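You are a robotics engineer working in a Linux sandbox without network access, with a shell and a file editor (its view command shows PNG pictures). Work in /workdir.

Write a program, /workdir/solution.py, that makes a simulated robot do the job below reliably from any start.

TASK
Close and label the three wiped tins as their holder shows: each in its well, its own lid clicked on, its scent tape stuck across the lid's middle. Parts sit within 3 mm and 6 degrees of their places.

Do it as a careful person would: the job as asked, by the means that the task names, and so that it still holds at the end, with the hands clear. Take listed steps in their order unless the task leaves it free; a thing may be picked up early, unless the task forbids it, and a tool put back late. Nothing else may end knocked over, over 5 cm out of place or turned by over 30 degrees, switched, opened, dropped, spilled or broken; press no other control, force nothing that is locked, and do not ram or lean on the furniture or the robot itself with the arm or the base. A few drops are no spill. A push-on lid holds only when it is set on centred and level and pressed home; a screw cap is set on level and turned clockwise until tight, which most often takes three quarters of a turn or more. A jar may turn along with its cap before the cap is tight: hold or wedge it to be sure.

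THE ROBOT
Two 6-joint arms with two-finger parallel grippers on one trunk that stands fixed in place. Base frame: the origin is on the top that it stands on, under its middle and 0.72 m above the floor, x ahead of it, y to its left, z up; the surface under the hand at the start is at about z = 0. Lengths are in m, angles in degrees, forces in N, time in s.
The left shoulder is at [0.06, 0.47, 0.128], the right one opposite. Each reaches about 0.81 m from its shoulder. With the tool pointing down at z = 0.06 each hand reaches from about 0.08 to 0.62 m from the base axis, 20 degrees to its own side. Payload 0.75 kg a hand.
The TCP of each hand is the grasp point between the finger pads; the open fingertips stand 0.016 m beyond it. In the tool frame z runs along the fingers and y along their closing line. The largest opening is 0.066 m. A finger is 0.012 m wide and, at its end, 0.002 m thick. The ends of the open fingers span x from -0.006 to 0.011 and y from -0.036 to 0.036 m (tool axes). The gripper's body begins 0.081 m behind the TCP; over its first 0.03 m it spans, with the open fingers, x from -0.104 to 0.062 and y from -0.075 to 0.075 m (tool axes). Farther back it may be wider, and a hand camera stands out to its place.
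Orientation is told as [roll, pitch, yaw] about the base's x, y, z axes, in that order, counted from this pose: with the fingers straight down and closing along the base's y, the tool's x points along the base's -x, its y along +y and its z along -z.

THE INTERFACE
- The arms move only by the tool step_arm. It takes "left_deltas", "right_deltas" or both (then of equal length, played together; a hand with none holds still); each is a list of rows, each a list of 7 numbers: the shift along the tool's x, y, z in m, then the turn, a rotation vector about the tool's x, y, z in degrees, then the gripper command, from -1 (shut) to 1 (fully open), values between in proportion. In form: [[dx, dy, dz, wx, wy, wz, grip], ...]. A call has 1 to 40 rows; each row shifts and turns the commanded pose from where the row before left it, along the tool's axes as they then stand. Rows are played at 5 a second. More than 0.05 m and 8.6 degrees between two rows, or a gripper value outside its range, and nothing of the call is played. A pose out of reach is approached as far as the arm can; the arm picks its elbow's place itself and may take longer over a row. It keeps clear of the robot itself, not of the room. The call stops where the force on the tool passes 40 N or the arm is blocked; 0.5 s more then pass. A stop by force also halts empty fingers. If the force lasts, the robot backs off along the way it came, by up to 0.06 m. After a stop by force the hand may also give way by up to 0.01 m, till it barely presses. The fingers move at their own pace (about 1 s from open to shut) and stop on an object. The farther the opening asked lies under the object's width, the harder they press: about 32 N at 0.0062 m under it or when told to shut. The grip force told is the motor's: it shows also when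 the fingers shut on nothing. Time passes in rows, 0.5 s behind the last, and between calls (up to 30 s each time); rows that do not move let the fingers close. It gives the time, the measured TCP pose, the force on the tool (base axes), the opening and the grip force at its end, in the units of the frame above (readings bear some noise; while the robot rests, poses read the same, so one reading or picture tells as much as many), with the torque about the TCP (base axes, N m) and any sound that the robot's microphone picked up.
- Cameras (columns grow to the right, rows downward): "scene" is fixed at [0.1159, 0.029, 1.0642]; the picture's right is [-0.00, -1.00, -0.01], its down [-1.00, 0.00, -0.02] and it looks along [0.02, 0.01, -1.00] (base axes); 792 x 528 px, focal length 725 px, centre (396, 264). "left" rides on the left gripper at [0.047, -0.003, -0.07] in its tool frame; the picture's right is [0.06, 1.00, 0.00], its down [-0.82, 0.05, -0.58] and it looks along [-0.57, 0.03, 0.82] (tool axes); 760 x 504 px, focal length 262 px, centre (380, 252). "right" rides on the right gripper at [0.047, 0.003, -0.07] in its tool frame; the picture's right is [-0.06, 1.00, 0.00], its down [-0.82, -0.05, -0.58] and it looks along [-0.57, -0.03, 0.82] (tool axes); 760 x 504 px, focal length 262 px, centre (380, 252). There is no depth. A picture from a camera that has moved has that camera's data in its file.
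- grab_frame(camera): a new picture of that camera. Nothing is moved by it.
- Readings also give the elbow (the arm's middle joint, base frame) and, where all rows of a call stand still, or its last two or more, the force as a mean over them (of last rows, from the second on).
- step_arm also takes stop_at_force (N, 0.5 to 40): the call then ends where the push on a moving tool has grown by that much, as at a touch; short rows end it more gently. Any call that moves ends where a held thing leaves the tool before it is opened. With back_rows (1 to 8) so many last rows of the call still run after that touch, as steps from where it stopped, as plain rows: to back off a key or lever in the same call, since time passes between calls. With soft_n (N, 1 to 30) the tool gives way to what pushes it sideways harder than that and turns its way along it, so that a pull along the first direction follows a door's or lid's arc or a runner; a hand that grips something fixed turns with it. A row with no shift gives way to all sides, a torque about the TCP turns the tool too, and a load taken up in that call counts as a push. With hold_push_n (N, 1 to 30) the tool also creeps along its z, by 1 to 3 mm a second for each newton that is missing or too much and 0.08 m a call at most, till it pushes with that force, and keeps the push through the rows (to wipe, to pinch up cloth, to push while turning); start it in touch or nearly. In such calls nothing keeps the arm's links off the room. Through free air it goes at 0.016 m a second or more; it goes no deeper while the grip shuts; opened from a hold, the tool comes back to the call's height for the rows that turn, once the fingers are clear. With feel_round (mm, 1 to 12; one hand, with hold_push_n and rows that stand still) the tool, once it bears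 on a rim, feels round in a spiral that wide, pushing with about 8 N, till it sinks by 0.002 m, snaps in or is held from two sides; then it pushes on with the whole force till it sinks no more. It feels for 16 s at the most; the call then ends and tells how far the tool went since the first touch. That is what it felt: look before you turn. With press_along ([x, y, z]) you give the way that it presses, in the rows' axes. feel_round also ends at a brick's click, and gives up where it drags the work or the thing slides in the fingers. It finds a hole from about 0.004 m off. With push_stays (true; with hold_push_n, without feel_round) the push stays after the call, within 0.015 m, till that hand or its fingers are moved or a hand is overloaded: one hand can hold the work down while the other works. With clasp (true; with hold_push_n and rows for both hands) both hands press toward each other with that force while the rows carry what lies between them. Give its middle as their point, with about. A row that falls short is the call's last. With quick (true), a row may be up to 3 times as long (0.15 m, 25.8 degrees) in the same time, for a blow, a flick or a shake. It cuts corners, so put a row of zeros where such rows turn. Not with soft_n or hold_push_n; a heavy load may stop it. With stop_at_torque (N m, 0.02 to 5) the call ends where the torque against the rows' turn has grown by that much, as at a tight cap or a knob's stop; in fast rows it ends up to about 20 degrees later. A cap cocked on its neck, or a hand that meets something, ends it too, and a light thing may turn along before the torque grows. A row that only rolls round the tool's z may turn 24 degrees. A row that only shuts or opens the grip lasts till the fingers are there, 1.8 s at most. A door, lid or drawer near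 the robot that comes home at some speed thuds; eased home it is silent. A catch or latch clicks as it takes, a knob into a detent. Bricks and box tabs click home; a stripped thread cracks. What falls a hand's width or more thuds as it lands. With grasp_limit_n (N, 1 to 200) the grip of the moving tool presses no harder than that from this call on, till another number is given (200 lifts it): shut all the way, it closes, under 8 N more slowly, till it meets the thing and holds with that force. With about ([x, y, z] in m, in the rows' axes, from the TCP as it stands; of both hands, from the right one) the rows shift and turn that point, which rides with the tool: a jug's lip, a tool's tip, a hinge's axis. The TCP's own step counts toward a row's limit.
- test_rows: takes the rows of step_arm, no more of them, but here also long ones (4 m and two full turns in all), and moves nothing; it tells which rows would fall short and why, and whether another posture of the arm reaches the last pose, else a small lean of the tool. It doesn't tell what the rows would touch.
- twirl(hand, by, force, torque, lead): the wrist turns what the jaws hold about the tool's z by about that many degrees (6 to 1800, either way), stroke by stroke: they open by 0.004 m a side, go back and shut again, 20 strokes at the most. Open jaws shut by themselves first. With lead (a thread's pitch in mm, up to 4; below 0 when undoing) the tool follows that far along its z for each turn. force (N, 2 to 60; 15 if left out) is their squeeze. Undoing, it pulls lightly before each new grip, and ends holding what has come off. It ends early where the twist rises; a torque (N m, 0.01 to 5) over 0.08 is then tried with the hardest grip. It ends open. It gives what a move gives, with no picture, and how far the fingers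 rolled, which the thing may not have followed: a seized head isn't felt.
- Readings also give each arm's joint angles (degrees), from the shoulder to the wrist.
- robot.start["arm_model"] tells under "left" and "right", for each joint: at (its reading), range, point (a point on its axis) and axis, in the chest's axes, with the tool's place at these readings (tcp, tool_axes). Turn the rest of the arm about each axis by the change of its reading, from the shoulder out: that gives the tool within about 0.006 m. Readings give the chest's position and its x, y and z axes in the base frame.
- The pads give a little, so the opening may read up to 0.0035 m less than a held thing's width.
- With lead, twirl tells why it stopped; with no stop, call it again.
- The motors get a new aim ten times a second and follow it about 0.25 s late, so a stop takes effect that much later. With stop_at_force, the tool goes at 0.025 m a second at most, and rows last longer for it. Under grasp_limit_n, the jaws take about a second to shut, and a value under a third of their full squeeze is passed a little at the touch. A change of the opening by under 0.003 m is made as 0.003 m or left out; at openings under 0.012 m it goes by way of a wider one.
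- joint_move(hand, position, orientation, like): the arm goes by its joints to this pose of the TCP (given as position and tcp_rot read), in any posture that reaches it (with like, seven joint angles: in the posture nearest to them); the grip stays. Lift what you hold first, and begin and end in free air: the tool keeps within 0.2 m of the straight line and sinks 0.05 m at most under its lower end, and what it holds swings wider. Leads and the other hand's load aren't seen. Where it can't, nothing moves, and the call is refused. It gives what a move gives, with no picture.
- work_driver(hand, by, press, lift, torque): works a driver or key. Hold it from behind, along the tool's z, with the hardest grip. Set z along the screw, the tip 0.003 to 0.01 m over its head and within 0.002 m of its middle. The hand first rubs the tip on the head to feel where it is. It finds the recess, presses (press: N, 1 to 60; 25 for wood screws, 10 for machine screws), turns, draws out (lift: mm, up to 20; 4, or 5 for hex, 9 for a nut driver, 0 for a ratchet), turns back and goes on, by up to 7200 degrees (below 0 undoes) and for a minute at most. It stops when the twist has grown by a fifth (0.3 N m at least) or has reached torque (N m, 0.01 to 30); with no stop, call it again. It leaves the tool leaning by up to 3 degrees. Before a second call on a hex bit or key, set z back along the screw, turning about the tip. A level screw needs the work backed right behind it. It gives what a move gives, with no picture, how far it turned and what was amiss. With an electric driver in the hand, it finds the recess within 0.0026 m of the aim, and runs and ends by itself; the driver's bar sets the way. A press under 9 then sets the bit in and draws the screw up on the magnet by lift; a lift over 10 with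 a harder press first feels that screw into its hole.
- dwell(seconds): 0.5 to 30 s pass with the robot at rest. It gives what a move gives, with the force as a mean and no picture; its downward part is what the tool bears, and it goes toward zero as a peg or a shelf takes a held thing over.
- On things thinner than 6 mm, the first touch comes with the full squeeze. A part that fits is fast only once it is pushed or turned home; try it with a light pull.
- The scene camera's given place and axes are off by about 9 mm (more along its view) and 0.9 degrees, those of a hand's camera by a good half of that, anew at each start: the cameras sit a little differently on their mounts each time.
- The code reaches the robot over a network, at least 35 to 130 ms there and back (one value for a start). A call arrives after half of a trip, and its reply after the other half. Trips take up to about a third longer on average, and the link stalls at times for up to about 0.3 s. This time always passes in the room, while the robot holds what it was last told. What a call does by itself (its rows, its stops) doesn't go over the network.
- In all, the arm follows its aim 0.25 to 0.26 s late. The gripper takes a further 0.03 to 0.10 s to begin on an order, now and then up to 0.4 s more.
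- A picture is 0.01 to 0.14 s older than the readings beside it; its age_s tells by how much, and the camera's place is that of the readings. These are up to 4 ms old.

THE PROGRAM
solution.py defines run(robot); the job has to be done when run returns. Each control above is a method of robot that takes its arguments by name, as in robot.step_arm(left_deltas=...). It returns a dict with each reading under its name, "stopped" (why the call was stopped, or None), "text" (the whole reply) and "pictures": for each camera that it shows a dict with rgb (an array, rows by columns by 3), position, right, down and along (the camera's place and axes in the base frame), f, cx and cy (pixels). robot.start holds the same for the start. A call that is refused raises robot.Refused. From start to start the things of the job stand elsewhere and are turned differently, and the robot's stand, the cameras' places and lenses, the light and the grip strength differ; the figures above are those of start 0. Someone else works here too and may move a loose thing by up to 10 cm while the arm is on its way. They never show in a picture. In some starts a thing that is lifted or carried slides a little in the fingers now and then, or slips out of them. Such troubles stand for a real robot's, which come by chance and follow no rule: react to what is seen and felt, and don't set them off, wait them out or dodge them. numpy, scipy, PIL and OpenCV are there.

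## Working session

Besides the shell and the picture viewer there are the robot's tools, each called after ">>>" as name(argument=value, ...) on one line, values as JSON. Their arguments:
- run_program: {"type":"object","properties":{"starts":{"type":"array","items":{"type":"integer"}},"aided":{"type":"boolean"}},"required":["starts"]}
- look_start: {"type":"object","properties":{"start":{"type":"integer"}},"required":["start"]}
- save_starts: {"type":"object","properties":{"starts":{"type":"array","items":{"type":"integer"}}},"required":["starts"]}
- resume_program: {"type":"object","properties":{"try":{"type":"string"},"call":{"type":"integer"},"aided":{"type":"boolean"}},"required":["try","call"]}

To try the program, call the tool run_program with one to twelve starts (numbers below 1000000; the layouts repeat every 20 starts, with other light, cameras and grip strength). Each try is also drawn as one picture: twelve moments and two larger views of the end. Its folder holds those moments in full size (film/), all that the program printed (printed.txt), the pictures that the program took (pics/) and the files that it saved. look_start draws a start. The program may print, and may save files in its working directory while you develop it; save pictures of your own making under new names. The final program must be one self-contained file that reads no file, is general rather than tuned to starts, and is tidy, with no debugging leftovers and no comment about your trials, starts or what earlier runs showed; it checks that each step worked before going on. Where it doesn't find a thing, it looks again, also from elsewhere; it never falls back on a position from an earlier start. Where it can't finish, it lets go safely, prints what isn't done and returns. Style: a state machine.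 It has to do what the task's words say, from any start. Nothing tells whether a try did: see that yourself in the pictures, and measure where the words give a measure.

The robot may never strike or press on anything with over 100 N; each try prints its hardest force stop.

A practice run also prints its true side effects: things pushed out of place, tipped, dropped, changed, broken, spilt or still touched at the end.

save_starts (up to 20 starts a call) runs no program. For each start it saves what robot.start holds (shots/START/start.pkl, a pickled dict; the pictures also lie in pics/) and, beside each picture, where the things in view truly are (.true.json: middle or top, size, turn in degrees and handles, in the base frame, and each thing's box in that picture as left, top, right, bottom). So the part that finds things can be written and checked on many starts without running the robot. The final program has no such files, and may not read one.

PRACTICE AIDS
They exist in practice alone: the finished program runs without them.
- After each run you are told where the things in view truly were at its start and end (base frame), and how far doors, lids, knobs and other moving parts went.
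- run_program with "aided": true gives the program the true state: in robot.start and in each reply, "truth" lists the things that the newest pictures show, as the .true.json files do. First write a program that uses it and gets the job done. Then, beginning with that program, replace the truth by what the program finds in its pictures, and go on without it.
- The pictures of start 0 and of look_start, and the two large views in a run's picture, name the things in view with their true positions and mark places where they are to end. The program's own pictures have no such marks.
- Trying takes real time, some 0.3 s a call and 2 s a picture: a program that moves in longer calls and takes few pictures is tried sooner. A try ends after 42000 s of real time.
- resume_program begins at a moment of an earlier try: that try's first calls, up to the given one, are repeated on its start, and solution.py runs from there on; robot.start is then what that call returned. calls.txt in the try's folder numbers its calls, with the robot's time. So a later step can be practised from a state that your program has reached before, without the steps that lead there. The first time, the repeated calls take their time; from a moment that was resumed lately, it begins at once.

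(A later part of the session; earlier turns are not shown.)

```bash
cd /workdir && ls -la . src dev | head -100 && cat dev/build.sh && wc -l src/*.py
```

```text
.:
total 116
drwxr-xr-x 10 agent agent  4096 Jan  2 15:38 .
drwxr-xr-x 22 root  root   4096 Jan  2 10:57 ..
drwxr-xr-x  2 agent agent  4096 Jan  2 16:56 __pycache__
drwxr-xr-x  3 agent agent  4096 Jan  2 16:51 dev
drwxr-xr-x  2 agent agent  4096 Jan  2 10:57 pics
drwxr-xr-x 24 agent agent  4096 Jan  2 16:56 runs
drwxr-xr-x 22 agent agent  4096 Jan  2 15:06 shots
-rw-r--r--  1 agent agent 72368 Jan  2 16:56 solution.py
drwxr-xr-x  2 agent agent  4096 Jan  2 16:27 src
drwxr-xr-x  3 agent agent  4096 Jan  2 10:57 start0
drwxr-xr-x  2 agent agent  4096 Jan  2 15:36 tmp

dev:
total 196
drwxr-xr-x  3 agent agent 4096 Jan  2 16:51 .
drwxr-xr-x 10 agent agent 4096 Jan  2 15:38 ..
-rw-r--r--  1 agent agent  966 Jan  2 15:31 S.py
-rw-r--r--  1 agent agent  726 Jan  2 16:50 V.py
-rw-r--r--  1 agent agent 4246 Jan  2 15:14 a1.py
-rw-r--r--  1 agent agent 1584 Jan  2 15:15 a2.py
-rw-r--r--  1 agent agent 1233 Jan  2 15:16 a3.py
-rw-r--r--  1 agent agent 3152 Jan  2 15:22 a4.py
-rw-r--r--  1 agent agent 1654 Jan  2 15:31 b1.py
-rw-r--r--  1 agent agent 2031 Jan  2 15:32 b2.py
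-rw-r--r--  1 agent agent 2194 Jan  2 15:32 b3.py
-rw-r--r--  1 agent agent 1762 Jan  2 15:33 b4.py
-rw-r--r--  1 agent agent 2382 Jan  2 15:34 b5.py
-rw-r--r--  1 agent agent 1525 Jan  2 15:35 b6.py
-rw-r--r--  1 agent agent 1468 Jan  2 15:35 b7.py
-rw-r--r--  1 agent agent 1658 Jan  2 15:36 b8.py
-rw-r--r--  1 agent agent 1625 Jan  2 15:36 b9.py
-rwxr-xr-x  1 agent agent  242 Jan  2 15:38 build.sh
-rw-r--r--  1 agent agent  526 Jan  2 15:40 c1.py
-rw-r--r--  1 agent agent 1235 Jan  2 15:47 c2.py
-rw-r--r--  1 agent agent  232 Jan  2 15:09 crop.py
-rw-r--r--  1 agent agent  743 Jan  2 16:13 d1.py
-rw-r--r--  1 agent agent  744 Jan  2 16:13 d2.py
-rw-r--r--  1 agent agent 1460 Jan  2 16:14 d3.py
-rw-r--r--  1 agent agent  993 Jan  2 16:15 d4.py
-rw-r--r--  1 agent agent 5486 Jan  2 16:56 dbg.py
-rw-r--r--  1 agent agent  813 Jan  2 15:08 e1.py
-rw-r--r--  1 agent agent 2155 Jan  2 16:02 e10.py
-rw-r--r--  1 agent agent 1381 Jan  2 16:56 e11.py
-rw-r--r--  1 agent agent 1650 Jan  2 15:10 e2.py
-rw-r--r--  1 agent agent  788 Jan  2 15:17 e3.py
-rw-r--r--  1 agent agent 1360 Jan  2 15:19 e4.py
-rw-r--r--  1 agent agent 2286 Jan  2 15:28 e5.py
-rw-r--r--  1 agent agent  801 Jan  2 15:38 e6.py
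-rw-r--r--  1 agent agent 1811 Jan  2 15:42 e7.py
-rw-r--r--  1 agent agent 1642 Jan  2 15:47 e8.py
-rw-r--r--  1 agent agent 2737 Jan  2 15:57 e9.py
-rw-r--r--  1 agent agent 1668 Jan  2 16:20 f1.py
-rw-r--r--  1 agent agent  632 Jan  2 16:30 g1.py
-rw-r--r--  1 agent agent 3942 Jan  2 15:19 lib0.py
-rw-r--r--  1 agent agent  655 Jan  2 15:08 mont.py
drwxr-xr-x  3 agent agent 4096 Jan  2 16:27 old
-rw-r--r--  1 agent agent  322 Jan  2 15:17 show.py
-rw-r--r--  1 agent agent 5979 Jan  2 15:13 vis0.py
-rw-r--r--  1 agent agent 8150 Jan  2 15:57 x0.py

src:
total 84
drwxr-xr-x  2 agent agent  4096 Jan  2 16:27 .
drwxr-xr-x 10 agent agent  4096 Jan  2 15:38 ..
-rw-r--r--  1 agent agent  4682 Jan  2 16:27 p1_geom.py
-rw-r--r--  1 agent agent 18873 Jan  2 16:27 p2_vision.py
-rw-r--r--  1 agent agent 10102 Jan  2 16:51 p3_arm.py
-rw-r--r--  1 agent agent 13824 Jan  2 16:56 p4_scene.py
-rw-r--r--  1 agent agent 18008 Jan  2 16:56 p5_job.py
#!/bin/sh
# build.sh [experiment files...]
cd /workdir
python3 - "$@" <<'PY'
import glob,sys
open('solution.py','w').write('\n\n'.join(open(f).read() for f in sorted(glob.glob('src/p*.py'))+sys.argv[1:]))
PY
python3 -m py_compile solution.py
  137 src/p1_geom.py
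  363 src/p2_vision.py
  208 src/p3_arm.py
  240 src/p4_scene.py
  382 src/p5_job.py
 1330 total
```

```bash
cd /workdir && cat src/p1_geom.py src/p2_vision.py
```

```text
"""Close and label three tins as their holder shows.

The left hand seats each tin and clicks its lid on, the right hand brings the tape, and the left hand rubs it down.
The arms' readings are some millimetres and degrees off, so every fine move is made from a hand camera's picture:
edge models of the things are fitted to it, and a Kalman filter learns the arms' errors along with the things' places.
"""
import collections
import itertools

import cv2
import numpy as np
from scipy.spatial.transform import Rotation

UP = np.array([0.0, 0.0, 1.0])
DOWNWARD = np.diag([-1.0, 1.0, -1.0])      # tool axes with the fingers straight down
TIP = np.array([0.0032, 0.0, 0.016])       # middle of the fingertips, from the TCP
OPEN = 0.066

HOLDER_TOP, HOLDER_HALF = 0.022, (0.125, 0.05)
WELL_X, WELL_Y, WELL_RADIUS, WELL_FLOOR = (-0.08, 0.0, 0.08), 0.0127, 0.0293, 0.010
LEGEND_X, LEGEND_Y = 0.1228, (-0.0477, -0.0233)
DOT_X, DOT_Y = -0.0277, -0.0355            # a legend's colour dot, from its well's x
TRAY_FLOOR = 0.004
TIN_TOP, LID_TOP = 0.048, 0.050            # of a tin in its well, open and closed
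BLOCK_TOP = 0.0703
TAPE_LENGTH, TAPE_WIDTH = 0.048, 0.018


class Trouble(Exception):
    """A step didn't work; the message says how."""


# ---------------------------------------------------------------- geometry

def turn(vector):
    return Rotation.from_rotvec(vector).as_matrix()


def about(axis, degrees):
    return Rotation.from_euler(axis, degrees, degrees=True).as_matrix()


def rotvec(matrix):
    return Rotation.from_matrix(matrix).as_rotvec()


def skew(v):
    return np.array([[0, -v[2], v[1]], [v[2], 0, -v[0]], [-v[1], v[0], 0]])


def norm(v):
    return float(np.linalg.norm(v))


def orthonormal(columns):
    u, _, vt = np.linalg.svd(np.array(columns, float).T)
    return u @ vt


class Pose:
    """A position and axes. A twist is a shift and a rotation vector about the position, both in the outer frame."""

    def __init__(self, p=(0, 0, 0), R=np.eye(3)):
        self.p, self.R = np.array(p, float), np.array(R, float)

    def __matmul__(self, other):
        return Pose(self.p + self.R @ other.p, self.R @ other.R)

    def __call__(self, points):
        return np.asarray(points, float) @ self.R.T + self.p

    def inverse(self):
        return Pose(-self.R.T @ self.p, self.R.T)

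    def shifted(self, shift):
        return Pose(self.p + shift, self.R)

    def twisted(self, twist):
        return Pose(self.p + twist[:3], turn(twist[3:]) @ self.R)

    def twist_to(self, other):
        return np.r_[other.p - self.p, rotvec(other.R @ self.R.T)]

    @property
    def yaw(self):
        return float(np.degrees(np.arctan2(self.R[1, 0], self.R[0, 0])))

    @property
    def tilt(self):
        return float(np.degrees(np.arccos(np.clip(self.R[2, 2], -1, 1))))


def flat(x, y, z, yaw=0.0):
    return Pose((x, y, z), about("z", yaw))


def hand_at(tips, axes):
    """The TCP's pose that puts the fingertips there."""
    return Pose(tips, axes) @ Pose(-TIP)


def downward(yaw=0.0, pitch=0.0, roll=0.0):
    return about("xyz", [roll, pitch, yaw]) @ DOWNWARD


class Chain:
    """An arm's kinematics, from its six joints to the TCP."""

    def __init__(self, model, chest):
        self.used = [i for i, axis in enumerate(model["axis"]) if np.any(axis)]
        axes = np.array(model["axis"])[self.used]
        self.axes = axes / np.linalg.norm(axes, axis=1, keepdims=True)
        self.points = np.array(model["point"])[self.used] + chest
        self.rest = np.radians(model["at"])[self.used]
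        self.limits = np.radians(model["range"])[self.used].T
        self.tool = Pose(np.array(model["tcp"]) + chest, orthonormal(model["tool_axes"]))

    def forward(self, q):
        """The TCP's pose, its Jacobian, and the joints' places."""
        link, axes, points = Pose(), [], []
        for axis, point, R in zip(self.axes, self.points, turn(self.axes * (q - self.rest)[:, None])):
            axes.append(link.R @ axis)
            points.append(link(point))
            link = link @ Pose(point - R @ point, R)
        tcp, axes, points = link @ self.tool, np.array(axes), np.array(points)
        return tcp, np.vstack([np.cross(axes, tcp.p - points).T, axes.T]), points

    def inverse(self, goal, q):
        """The joints nearest to q for that pose of the TCP, and the error left."""
        for _ in range(40):
            tcp, J, _ = self.forward(q)
            error = tcp.twist_to(goal)
            if norm(error) < 1e-6:
                break
            step = np.linalg.solve(J.T @ J + 1e-5 * np.eye(6), J.T @ error)
            q = q + step / max(1.0, np.abs(step).max() / 0.3)
        return q, norm(error)
# ---------------------------------------------------------------- edge models

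class Edges:
    """Points on a thing's edges with their tangents; sign is +1 where the left side is the brighter, 0 if unknown."""

    def __init__(self, points, tangents, sign=0):
        self.points, self.tangents = points, tangents
        self.sign = np.zeros(len(points)) + sign

    def __add__(self, other):
        return Edges(np.vstack([self.points, other.points]), np.vstack([self.tangents, other.tangents]),
                     np.r_[self.sign, other.sign])

    def __getitem__(self, keep):
        return Edges(self.points[keep], self.tangents[keep], self.sign[keep])

    def placed(self, pose):
        return Edges(pose(self.points), self.tangents @ pose.R.T, self.sign)

    def find(self, view, pose, reach):
        """For each point the best step in the picture across it: pixel, normal, whether found, whether in view."""
        pixels, along, normal = view.outline(self.placed(pose))
        offsets = np.arange(-reach - 1, reach + 1.01, 0.5)
        slope = view.slopes(pixels[:, None] + normal[:, None] * offsets[None, :, None], along)
        strength = np.linalg.norm(slope, axis=2) * (self.sign[:, None] * slope.sum(2) >= 0)
        offset, score = best_peak(strength, offsets[1:-1], reach)
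        visible = view.sees(pose(self.points))
        return pixels + normal * offset[:, None], normal, visible & (score > 0.12), visible


class Ring(Edges):
    """A narrow round band that is full of edges and has smooth ground on both sides: a tin's rim, a lid's groove."""

    def __init__(self, inner, outer):
        middle = circle((inner + outer) / 2, 90)
        super().__init__(middle.points, middle.tangents)
        self.radius, self.half = (inner + outer) / 2, (outer - inner) / 2

    def find(self, view, pose, reach):
        _, along, normal = view.outline(self.placed(pose))
        pixel = view.pixel_size(pose.p)
        half = round(2 * self.half / pixel + 2.5)
        kernel = np.r_[np.full(6, -0.6 / 6), np.full(2 * half + 1, 1 / (2 * half + 1)), np.full(4, -0.4 / 4), 0, 0]
        steps = np.arange(-round(2 * reach) - half - 7, round(2 * reach) + half + 8) / 2
        across = view.project(pose(self.points[:, None] * (1 + steps * pixel / self.radius)[None, :, None]))
        power = np.square(view.slopes(across, along)).sum(2)
        busy = power / (power + max(6 * np.median(power[:, :6]), 0.01))
        response = cv2.filter2D(busy, -1, kernel[None].astype(np.float32))[:, half + 6:-half - 6]
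        offset, score = best_peak(response, steps[half + 7:-half - 7], 1.5 * reach)
        visible = view.sees(pose(self.points))
        target = view.project(pose(self.points * (1 + offset * pixel / self.radius)[:, None]))
        return target, normal, visible & (score > 0.15), visible


def best_peak(strength, offsets, reach):
    """For each row the place of its best peak, with a liking for those near the middle, and its height."""
    peaks = (strength[:, 1:-1] >= strength[:, :-2]) & (strength[:, 1:-1] > strength[:, 2:])
    score = peaks * strength[:, 1:-1] * np.exp(-0.5 * (offsets[1:-1] / reach) ** 2)
    best, each = score.argmax(1) + 1, np.arange(len(strength))
    before, top, after = (strength[each, best + k] for k in (-1, 0, 1))
    return offsets[best] + 0.25 * (before - after) / np.minimum(before - 2 * top + after, -1e-6), score.max(1)


def line(a, b, count, sign=0):
    a, b = np.array(a, float), np.array(b, float)
    share = (np.arange(count)[:, None] + 0.5) / count
    return Edges(a + (b - a) * share, np.tile((b - a) / norm(b - a), (count, 1)), sign)


def circle(radius, count, centre=(0, 0, 0)):
    angle = np.arange(count) * 2 * np.pi / count
    cos, sin = np.cos(angle), np.sin(angle)
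    return Edges(np.c_[cos, sin, 0 * cos] * radius + centre, np.c_[-sin, cos, 0 * cos])


def rectangle(x0, x1, y0, y1, along, across, sign):
    return (line((x0, y0, 0), (x1, y0, 0), along, sign) + line((x1, y0, 0), (x1, y1, 0), across, sign)
            + line((x1, y1, 0), (x0, y1, 0), along, sign) + line((x0, y1, 0), (x0, y0, 0), across, sign))


def holder_edges():
    x, y = HOLDER_HALF
    edges = rectangle(-LEGEND_X, LEGEND_X, *LEGEND_Y, 60, 14, 1) + line((x, y, 0), (-x, y, 0), 60)
    edges += line((x, -0.02, 0), (x, y, 0), 24) + line((-x, y, 0), (-x, -0.02, 0), 24)
    for well in WELL_X:
        edges += circle(WELL_RADIUS, 56, (well, WELL_Y, 0))
    return edges


def finger_corners(side, width):
    """A finger's two tip corners in the tool frame, and the ways its outer and inner edges run back from them."""
    y = side * (width / 2 + 0.0001)
    return (np.array([0.0084, y, 0.016]), np.array([-0.002, y, 0.016]),
            np.array([0.178, side * 0.517, -1]), np.array([-0.353, side * 0.097, -1]))


def finger_edges(side, width):
    a, b, outer, inner = finger_corners(side, width)
    return (line(a + outer * 0.028, a + outer * 0.002, 30, -side) + line(a + (b - a) * 0.12, b + (a - b) * 0.12, 14, -side)
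            + line(b + inner * 0.002, b + inner * 0.045, 30, -side))


HOLDER_EDGES = holder_edges()
TAPE_EDGES = rectangle(-TAPE_LENGTH / 2, TAPE_LENGTH / 2, -TAPE_WIDTH / 2, TAPE_WIDTH / 2, 32, 16, 1)

Part = collections.namedtuple("Part", "ring radius height grip_depth")
PARTS = {"tin": Part(Ring(0.0264, 0.0272), 0.028, 0.038, 0.021), "lid": Part(Ring(0.0229, 0.025), 0.029, 0.012, 0.009)}


# ---------------------------------------------------------------- pictures

class Fit:
    """A fitted pose, the information matrix of its twist, and how many of the edge points in view agree with it."""

    def __init__(self, pose, information, agreeing, visible):
        self.pose, self.information, self.agreeing, self.visible = pose, information, agreeing, visible
        self.quality = agreeing / max(visible, 1)


def sample(image, pixels, interpolation=cv2.INTER_LINEAR):
    pixels = np.clip(pixels, -99, 9999).astype(np.float32)
    return cv2.remap(image, pixels[..., 0], pixels[..., 1], interpolation)


class View:
    """A picture, its camera's pose, and a mask of the pixels that are free of the robot and of things in front."""

    def __init__(self, picture):
        self.rgb = np.ascontiguousarray(picture["rgb"], np.uint8)
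        self.image = cv2.GaussianBlur(np.sqrt(self.rgb.astype(np.float32) + 4), (0, 0), 0.7)
        self.camera = Pose(picture["position"], orthonormal([picture[k] for k in ("right", "down", "along")]))
        self.focal, self.centre = picture["f"], np.array([picture["cx"], picture["cy"]]) - 0.5
        self.free = np.pad(np.ones(np.subtract(self.rgb.shape[:2], 8), np.uint8), 4)

    def project(self, points):
        local = (np.asarray(points) - self.camera.p) @ self.camera.R
        return local[..., :2] / np.maximum(local[..., 2:], 1e-3) * self.focal + self.centre

    def pixel_size(self, point):
        return float((point - self.camera.p) @ self.camera.R[:, 2]) / self.focal

    def hide(self, points, margin=3):
        hull = cv2.convexHull(np.clip(self.project(points), -9999, 9999).astype(np.int32))
        cv2.fillConvexPoly(self.free, hull, 0)
        cv2.polylines(self.free, [hull], True, 0, 2 * margin + 1)

    def sees(self, points):
        return sample(self.free, self.project(points)[None], cv2.INTER_NEAREST)[0] > 0

    def plan(self, pose, half_x, half_y, step):
        """The picture as it falls on the pose's xy plane (columns along x, rows along y), and where that is valid."""
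        x, y = (np.arange(-round(half / step), round(half / step) + 1) * step for half in (half_x, half_y))
        pixels = self.project(pose(np.stack(np.broadcast_arrays(x[None], y[:, None], 0.0), -1)))
        magnified = self.focal * step / norm(pose.p - self.camera.p)
        rgb = cv2.GaussianBlur(self.rgb, (0, 0), 0.4 * magnified) if magnified > 1.5 else self.rgb
        return sample(rgb, pixels).astype(np.float32), sample(self.free, pixels, cv2.INTER_NEAREST)

    def outline(self, edges):
        """The edge points' pixels, with the directions along the edge and to its left."""
        pixels = self.project(edges.points)
        along = self.project(edges.points + edges.tangents * 1e-4) - pixels
        along /= np.linalg.norm(along, axis=1, keepdims=True) + 1e-12
        return pixels, along, np.c_[along[:, 1], -along[:, 0]]

    def slopes(self, across, along):
        """The picture's slope on lines of pixels that cross an edge, half a pixel apart."""
        profile = sum(sample(self.image, across + k * along[:, None], cv2.INTER_CUBIC) for k in (-1, 0, 1)) / 3
        return profile[:, 2:] - profile[:, :-2]

    def fit(self, edges, pose, sigma, reaches, prior=None):
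        """Move the pose until the edges lie on the picture's; sigma is how far each twist part may leave the prior."""
        prior, stiffness = prior or pose, np.diag(1 / np.square(sigma))
        for reach in reaches:
            target, normal, found, visible = edges.find(self, pose, reach)
            if found.sum() < 12:
                return Fit(pose, np.zeros((6, 6)), 0, visible.sum())
            target, normal, local_points = target[found], normal[found], edges.points[found]
            for round_ in range(4):
                points = pose(local_points)
                error = ((self.project(points) - target) * normal).sum(1)
                local = (points - self.camera.p) @ self.camera.R
                gradient = np.c_[normal, -(normal * local[:, :2]).sum(1) / local[:, 2]] * self.focal / local[:, 2:]
                gradient = gradient @ self.camera.R.T
                J = np.c_[gradient, np.cross(points - pose.p, gradient)]
                scale = max(reach / (2 + 1.5 * round_), 0.5)
                weight = 1 / (scale ** 2 + error ** 2) / 8      # neighbouring points err alike
                information = J.T @ (J * weight[:, None])
                pull = J.T @ (weight * error) + stiffness @ prior.twist_to(pose)
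                pose = pose.twisted(-np.linalg.solve(information + stiffness, pull))
        return Fit(pose, information, float(np.exp(-(error / 0.8) ** 2).sum()), visible.sum())


def spread(shift, height, tilt, yaw):
    return np.array([shift, shift, height, np.radians(tilt), np.radians(tilt), np.radians(yaw)])


def correlate(image, valid, template):
    """Normalised correlation of a template with the valid part of an image, for each place of the template's middle."""
    def total(a, b):
        return cv2.filter2D(a, -1, b, borderType=cv2.BORDER_CONSTANT)

    valid, ones = valid.astype(np.float32), np.ones(template.shape[:2], np.float32)
    count = np.maximum(total(valid, ones), 1)
    product = image_power = template_power = 0
    for a, b in zip(cv2.split(image), cv2.split(template)):
        a = (a - a.mean()) * valid
        sum_a, sum_b = total(a, ones), total(valid, b)
        product += total(a, b) - sum_a * sum_b / count
        image_power += total(a * a, ones) - sum_a ** 2 / count
        template_power += total(valid, b * b) - sum_b ** 2 / count
    return product / np.sqrt(np.maximum(image_power, 1e-2) * np.maximum(template_power, 1e-2)) * (count / ones.size) ** 0.3


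def peaks_of(score, count, apart):
    """The best local maxima of a score map: value, and column and row from the map's middle."""
    rows, columns = np.nonzero(score >= cv2.dilate(score, np.ones((2 * apart + 1, 2 * apart + 1))))
    order = np.argsort(-score[rows, columns])[:count]
    middle = (np.array(score.shape[::-1]) - 1) / 2
    return [(float(score[rows[i], columns[i]]), np.array([columns[i], rows[i]]) - middle) for i in order]


def shade_and_warmth(rgb):
    """Two channels that tell the things apart under any light: log brightness, and red against blue."""
    log = np.log(rgb + 12)
    return np.dstack([log.mean(2), log[..., 0] - log[..., 2]]).astype(np.float32)


def paint(half_x, half_y, step, ground, patches):
    """A plan view in shade and warmth: a ground, and patches given as a test on x and y with their colour."""
    x, y = np.meshgrid(*(np.arange(-round(half / step), round(half / step) + 1) * step for half in (half_x, half_y)))
    rgb = np.zeros(x.shape + (3,), np.float32) + ground
    for inside, colour in patches:
        rgb[inside(x, y)] = colour
    return shade_and_warmth(rgb)


WOOD, DARK_WOOD, PAPER, WRITING, LINER = (175, 120, 70), (95, 65, 50), (195, 185, 180), (150, 142, 138), (105, 108, 108)


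def legend_template(step):
    """The holder's paper strip, which stays in view when tins stand in the wells."""
    return paint(HOLDER_HALF[0] + 0.012, 0.023, step, WOOD, [
        (lambda x, y: (abs(x) < HOLDER_HALF[0]) & (y + DOT_Y > -HOLDER_HALF[1]), DARK_WOOD),
        (lambda x, y: (abs(x) < LEGEND_X) & (abs(y) < LEGEND_Y[1] - DOT_Y), PAPER)])


def tape_template(step):
    """A tape that sticks out over the block's edge."""
    return paint(0.034, 0.019, step, WOOD, [
        (lambda x, y: x > -0.003, LINER),
        (lambda x, y: (abs(x) < TAPE_LENGTH / 2) & (abs(y) < TAPE_WIDTH / 2), PAPER),
        (lambda x, y: (abs(x) < 0.015) & (abs(y) < 0.005), WRITING)])


def search_plan(view, template, guess, reach, yaws, step, count=1):
    """Poses near the guess at which the template best matches the picture's plan view, best first, with their scores."""
    template = cv2.GaussianBlur(template, (0, 0), 1.0)
    half_y, half_x = np.array(template.shape[:2]) * step / 2
    found = []
    for yaw in yaws:
        frame = guess @ flat(0, 0, 0, yaw)
        rgb, valid = view.plan(frame, half_x + reach, half_y + reach, step)
        score = correlate(cv2.GaussianBlur(shade_and_warmth(rgb), (0, 0), 1.0), cv2.erode(valid, np.ones((3, 3))), template)
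        rows, columns = np.array(template.shape[:2]) // 2
        for value, place in peaks_of(score[rows:-rows, columns:-columns], count, 4):
            found.append((value, frame @ Pose((*place * step, 0))))
    return best_apart(found, count, 0.02)


def best_apart(found, count, apart):
    """The best of these scores and poses, without those that lie near a better one."""
    kept = []
    for score, pose in sorted(found, key=lambda item: -item[0]):
        if len(kept) < count and all(norm((pose.p - other.p)[:2]) > apart for _, other in kept):
            kept.append((score, pose))
    return kept


def calibrate_mount(pictures, tcp, width):
    """The hand camera's true pose in the tool frame, from the open fingers' outline; None if they aren't made out.

    The brightest value of each pixel over several pictures sets the black fingers off from any ground.
    """
    view = View(dict(pictures[-1], rgb=np.max([picture["rgb"] for picture in pictures], 0)))
    view.camera = tcp.inverse() @ view.camera
    edges = finger_edges(-1, width) + finger_edges(1, width)
    level = cv2.GaussianBlur(np.log(view.rgb.max(2).astype(np.float32) + 15), (0, 0), 1.5)
    shifts = np.stack(np.meshgrid(*[np.arange(-48, 49, 2)] * 2), -1).reshape(-1, 1, 2)
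    guesses = []
    for depth in np.arange(-0.016, 0.0161, 0.002):
        pixels, _, normal = view.outline(edges.placed(Pose(-depth * view.camera.R[:, 2])))
        step = 3 * normal * edges.sign[:, None]
        contrast = sample(level, pixels + step + shifts) - sample(level, pixels - step + shifts)
        score = np.minimum(contrast, 0.7).sum(1)
        across = shifts[score.argmax(), 0] * (0.085 + depth) / view.focal
        guesses.append((score.max(), Pose(view.camera.R @ np.r_[across, -depth])))
    fits = [view.fit(edges, guess, spread(0.01, 0.01, 0.4, 0.4), (6, 4, 3, 2), Pose())
            for _, guess in sorted(guesses, key=lambda item: -item[0])[:4]]
    best = max(fits, key=lambda fit: fit.agreeing)
    return best.pose.inverse() @ view.camera if best.quality > 0.8 else None


def finger_body(side, width):
    """Points whose hull holds a finger, as far as its own camera sees it."""
    a, b, outer, inner = finger_corners(side, width)
    thick = np.array([0, side * 0.002, 0])
    return np.array([a, b, a + thick, b + thick, a + outer * 0.06, b + inner * 0.095, b + inner * 0.095 + thick * 30])


def ring_scores(view, frame, ring, half, step):
    """For each place in the frame's plane, how well the picture's edges run round it as this ring's would."""
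    border = round(0.032 / step)
    rgb, valid = view.plan(frame, half + border * step, half + border * step, step)
    valid = cv2.erode(valid, np.ones((3, 3))).astype(np.float32)
    smooth = cv2.GaussianBlur(np.sqrt(rgb + 4), (0, 0), 0.7)
    gx, gy = cv2.Sobel(smooth, -1, 1, 0) / 8, cv2.Sobel(smooth, -1, 0, 1) / 8
    weight = valid / ((gx * gx + gy * gy).sum(2) + 0.02)
    x, y = np.meshgrid(*[np.arange(-border, border + 1) * step] * 2)
    radius, angle = np.hypot(x, y), np.arctan2(y, x)
    band = np.exp(-0.5 * (np.maximum(abs(radius - ring.radius) - ring.half, 0) / (0.7 * step)) ** 2)

    def total(image, kernel):
        return cv2.filter2D(image, -1, (kernel / band.sum()).astype(np.float32))[border:-border, border:-border]

    score = total((gx * gx - gy * gy).sum(2) * weight, band * np.cos(2 * angle))
    score += total((2 * gx * gy).sum(2) * weight, band * np.sin(2 * angle))
    return score / np.sqrt(np.maximum(total(valid, band), 0.3))


def cylinder(top, part):
    """Points round a tin or lid whose top has this pose."""
    rim = circle(part.radius, 24).points
    return top(np.vstack([rim, rim - UP * part.height]))


def colour_at(views, pose, half):
    """The median shade and warmth of a square, over the views that see it."""
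    plans = [view.plan(pose, half, half, half / 8) for view in views]
    seen = np.vstack([shade_and_warmth(rgb)[valid > 0] for rgb, valid in plans])
    return np.median(seen, 0) if len(seen) else np.full(2, 9.0)


def word_at(view, pose, half_x, half_y):
    """The writing on a patch of paper, brought to a standard size and strength, and its log width over height."""
    grey = view.plan(pose, half_x, half_y, 0.0003)[0].mean(2)
    ink = np.maximum(0.8 - grey / np.percentile(grey, 80), 1e-6)
    moments = cv2.moments(ink)
    middle = np.array([moments["m10"], moments["m01"]]) / moments["m00"]
    size = np.sqrt(np.array([moments["mu20"], moments["mu02"]]) / moments["m00"])
    grid = np.stack(np.meshgrid(np.linspace(-2, 2, 96), np.linspace(-2, 2, 32)), -1)
    ink = cv2.GaussianBlur(sample(ink, middle + grid * size), (0, 0), 2.0)
    return (ink - ink.mean()) / norm(ink - ink.mean()), np.log(size[0] / size[1])


def word_likeness(a, b):
    return float((a[0] * b[0]).sum()) - (a[1] - b[1]) ** 2


def degraded(fit, camera, shift, along, tilt):
    """A fit's information, allowing for errors of the model: a shift, a share of the distance, and a tilt in degrees."""
    ray = np.r_[fit.pose.p - camera.p, 0, 0, 0] * along
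    noise = np.diag(np.square(spread(shift, shift, tilt, 0.3 * tilt))) + np.outer(ray, ray)
    return np.linalg.solve(np.eye(6) + fit.information @ noise, fit.information)
```

```bash
cd /workdir && cat src/p3_arm.py
```

```text
# ---------------------------------------------------------------- what is believed

class Belief:
    """An extended Kalman filter over each arm's errors and each thing's place (x, y, z, yaw in degrees).

    An arm's errors are six joint offsets, a shift of its base, and a twist of its tool.
    """
    ARM_SIGMA = np.r_[np.radians([1.5, 0.4, 0.4, 3, 3, 3]), 0.01, 0.01, 0.002, [0.0007] * 3, np.radians([0.25] * 3)]
    ARM_DRIFT = np.r_[np.radians([0.03] * 6), [0.0001] * 3, [0.00002] * 3, np.radians([0.01] * 3)]

    def __init__(self):
        self.mean, self.covariance, self.index = np.zeros(0), np.zeros((0, 0)), {}

    def __getitem__(self, name):
        return self.mean[self.index[name]]

    def set(self, name, mean, sigma):
        if name not in self.index:
            self.index[name] = np.arange(len(mean)) + len(self.mean)
            self.mean, self.covariance = np.pad(self.mean, (0, len(mean))), np.pad(self.covariance, (0, len(mean)))
        own = self.index[name]
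        self.mean[own] = mean
        self.covariance[own, :] = self.covariance[:, own] = 0
        self.covariance[own, own] = np.square(sigma)

    def put(self, name, pose, shift, height, yaw=10.0):
        self.set(name, [*pose.p, pose.yaw], [shift, shift, height, yaw])

    def loosen(self, name, sigma):
        self.covariance[self.index[name], self.index[name]] += np.square(sigma)

    def pose(self, name):
        return flat(*self[name])

    def update(self, view, name, seen, information):
        """Take in that a hand's view shows the thing at that pose, unless that is too surprising."""
        arm, own = view.arm, np.r_[self.index[view.arm.side], self.index[name]]

        def miss(state):
            camera = arm.true_pose(view.q, state[:-4]) @ arm.mount
            return (view.camera @ camera.inverse() @ flat(*state[-4:])).twist_to(seen)

        mean = self.mean
        for _ in range(3):
            error = miss(mean[own])
            H = np.array([error - miss(mean[own] + step) for step in 1e-6 * np.eye(len(own))]).T / 1e-6
            error = error + H @ (mean - self.mean)[own]
            cross = self.covariance[:, own] @ H.T
            weight = np.linalg.solve(np.eye(6) + information @ H @ cross[own], information)
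            mean = self.mean + cross @ weight @ error
        self.surprise = float(np.sqrt(max(error @ weight @ error, 0)))
        if self.surprise > 6:
            return False
        covariance = self.covariance - cross @ weight @ cross.T
        self.mean, self.covariance = mean, (covariance + covariance.T) / 2
        view.camera = arm.true_pose(view.q, self[arm.side]) @ arm.mount
        return True


# ---------------------------------------------------------------- an arm

class Arm:
    """Moves a hand to true poses. It plans in the joints, and leads each joint by what its friction and load hold back."""

    def __init__(self, robot, side, belief):
        self.robot, self.side, self.belief = robot, side, belief
        self.chain = Chain(robot.start["arm_model"][side], np.array(robot.start["chest position"]))
        belief.set(side, np.zeros(len(Belief.ARM_SIGMA)), Belief.ARM_SIGMA)
        self.other, self.mount, self.opening, self.snapped = None, None, OPEN, False
        self.take(robot.start)
        self.aim, self.anchored = self.q + self.lead(self.q, 0), False

    def take(self, reply):
        """Keep the readings of a reply."""
        self.reply = reply
        self.read = Pose(reply[self.side + "_position"], about("xyz", reply[self.side + "_tcp_rot"]) @ DOWNWARD)
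        self.q = self.chain.inverse(self.read, np.radians(reply[self.side + "_joint angles"])[self.chain.used])[0]
        self.width = reply[self.side + "_width"]
        self.snapped |= "snap" in reply["text"]

    def true_pose(self, q, errors):
        return self.chain.forward(q + errors[:6])[0].shifted(errors[6:9]) @ Pose().twisted(errors[9:])

    @property
    def pose(self):
        return self.true_pose(self.q, self.belief[self.side])

    def joints_for(self, goal, near):
        """The joint readings at which the TCP truly has that pose; None if it is out of reach."""
        errors = self.belief[self.side]
        q, miss = self.chain.inverse((goal @ Pose().twisted(errors[9:]).inverse()).shifted(-errors[6:9]), near + errors[:6])
        q = q - errors[:6]
        margin = np.radians([2, 2, 8, 2, 2, 2])
        return q if miss < 1e-4 and np.all((q > self.chain.limits[0] + margin) & (q < self.chain.limits[1] - margin)) else None

    def lead(self, q, way):
        """How far a command must lie beyond the joints; way is +1 or -1 for those that move, 0 for those that rest."""
        tcp, J, points = self.chain.forward(q)
        lever = np.cross(J[3:, 1], points[4] - points[1] + 0.3 * (tcp.p - points[4]))[2]
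        sag = np.radians([0, 0.17 + 3.2 * lever, -0.38, 0, -0.05, 0])
        friction = np.radians([0.17, 0.07 + 2.22 * abs(lever), 0.36, 0.15, 0.2, 0.19])
        return sag + friction * way

    def rows_to(self, aims):
        """The rows of step_arm that take the command through these joints."""
        rows, here = [], self.chain.forward(self.aim)[0]
        for aim in aims:
            there = self.chain.forward(aim)[0]
            twist = here.twist_to(there)
            count = int(max(norm(twist[:3]) / 0.049, np.degrees(norm(twist[3:])) / 8.4)) + 1
            for _ in range(count):
                local = np.r_[twist[:3] @ here.R, np.degrees(twist[3:] @ here.R)] / count
                rows.append([*map(float, local), 2 * self.opening / OPEN - 1])
                here = here.twisted(twist / count)
        return rows

    def play(self, aims):
        """Send the command through these joints; tell whether it got through."""
        rows = self.rows_to(aims)
        for first in range(0, len(rows), 40):
            reply = self.robot.step_arm(**{self.side + "_deltas": rows[first:first + 40]})
            for arm in (self, self.other):
                arm.take(reply)
                if reply["stopped"]:      # the robot then commands both hands to where they are
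                    arm.aim, arm.anchored = arm.q, False
            if reply["stopped"]:
                return False
        self.aim = aims[-1]
        return True

    def path(self, goals, pace):
        """The joints along straight lines through the goals, pace metres apart."""
        joints, here = [self.q], self.pose
        for goal in goals:
            twist = here.twist_to(goal)
            count = int(max(norm(twist[:3]), 0.3 * norm(twist[3:])) / pace) + 1
            for step in range(1, count + 1):
                joints.append(self.joints_for(here.twisted(twist * step / count), joints[-1]))
                if joints[-1] is None:
                    raise Trouble(f"the {self.side} hand can't reach {np.round(goal.p, 3)}")
            here = goal
        return joints[1:]

    def awkwardness(self, goals):
        """How near a path comes to the trunk, to the wrist's singularity and to full stretch; infinite if out of reach."""
        try:
            joints = self.path(goals, 0.06)
        except Trouble:
            return np.inf
        worst = 0
        for q in joints:
            tcp, _, points = self.chain.forward(q)
            links = [points[3] + share * (points[4] - points[3]) for share in (0, 0.5, 1)]
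            body = tcp([(x, 0, z) for x, z in ((0, -0.15), (0, -0.1), (-0.07, -0.11), (0.03, -0.1))])
            trunk = min(norm(point[:2]) for point in [*links, *body])
            wrist, elbow = np.degrees(abs(q[4])), np.degrees(q[2])
            worst = max(worst, 200 * max(0.115 - trunk, 0) + 0.2 * max(22 - wrist, 0) + 0.05 * max(30 - elbow, 0))
        return worst

    def move(self, *goals, pace=0.03, extra=0.0):
        """Go along straight lines through the goals, pace metres a row."""
        aims, at, way = [], self.q, np.zeros(6)
        for q in self.path(goals, pace):
            moving = abs(q - at) > np.radians(0.06)
            way, at = np.where(moving, np.sign(q - at), way), np.where(moving, q, at)
            aims.append(q + self.lead(q, way) + extra)
        if not self.play(aims + aims[-1:]):
            raise Trouble(f"the {self.side} hand was stopped: {self.reply['stopped']}")
        return np.where((q - self.q) * way > 0, q - self.q, 0)

    def settle(self, goal, within=0.0006):
        """Correct the hand's place until it is within so many metres of the goal."""
        extra = np.zeros(6)
        for _ in range(6):
            miss = self.pose.twist_to(goal)
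            if norm(miss[:3]) < within and norm(miss[3:]) < 20 * within:
                return
            short = self.move(goal, pace=0.015, extra=extra)
            extra = np.clip(np.where(short * extra > 0, extra, 0) + 0.7 * short, -0.006, 0.006)
        if norm(self.pose.p - goal.p) > within + 0.002:
            self.anchored = False
            raise Trouble(f"something keeps the {self.side} hand from {np.round(goal.p, 3)}")

    def rise(self, height):
        """Go straight up until the fingertips are that high."""
        lift = height - self.pose(TIP)[2]
        if lift > 0.003:
            self.move(self.pose.shifted(UP * min(lift, 0.015)), pace=0.008)
        if lift > 0.018:
            self.move(self.pose.shifted(UP * (lift - 0.015)))
        if not self.anchored:
            self.anchor()

    def grip(self, opening):
        self.opening = opening
        self.play([self.aim] * 4)

    def anchor(self):
        """In free air, make the command known again after the robot has changed it."""
        aim = self.q + self.lead(self.q, 0)
        goal = self.chain.forward(aim)[0]
        angles = Rotation.from_matrix(goal.R @ DOWNWARD).as_euler("xyz", degrees=True)
        try:
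            self.take(self.robot.joint_move(hand=self.side, position=goal.p.tolist(), orientation=angles.tolist(),
                                            like=self.reply[self.side + "_joint angles"]))
            self.aim, self.anchored = aim, not self.reply["stopped"]
        except self.robot.Refused:
            self.anchored = False
```

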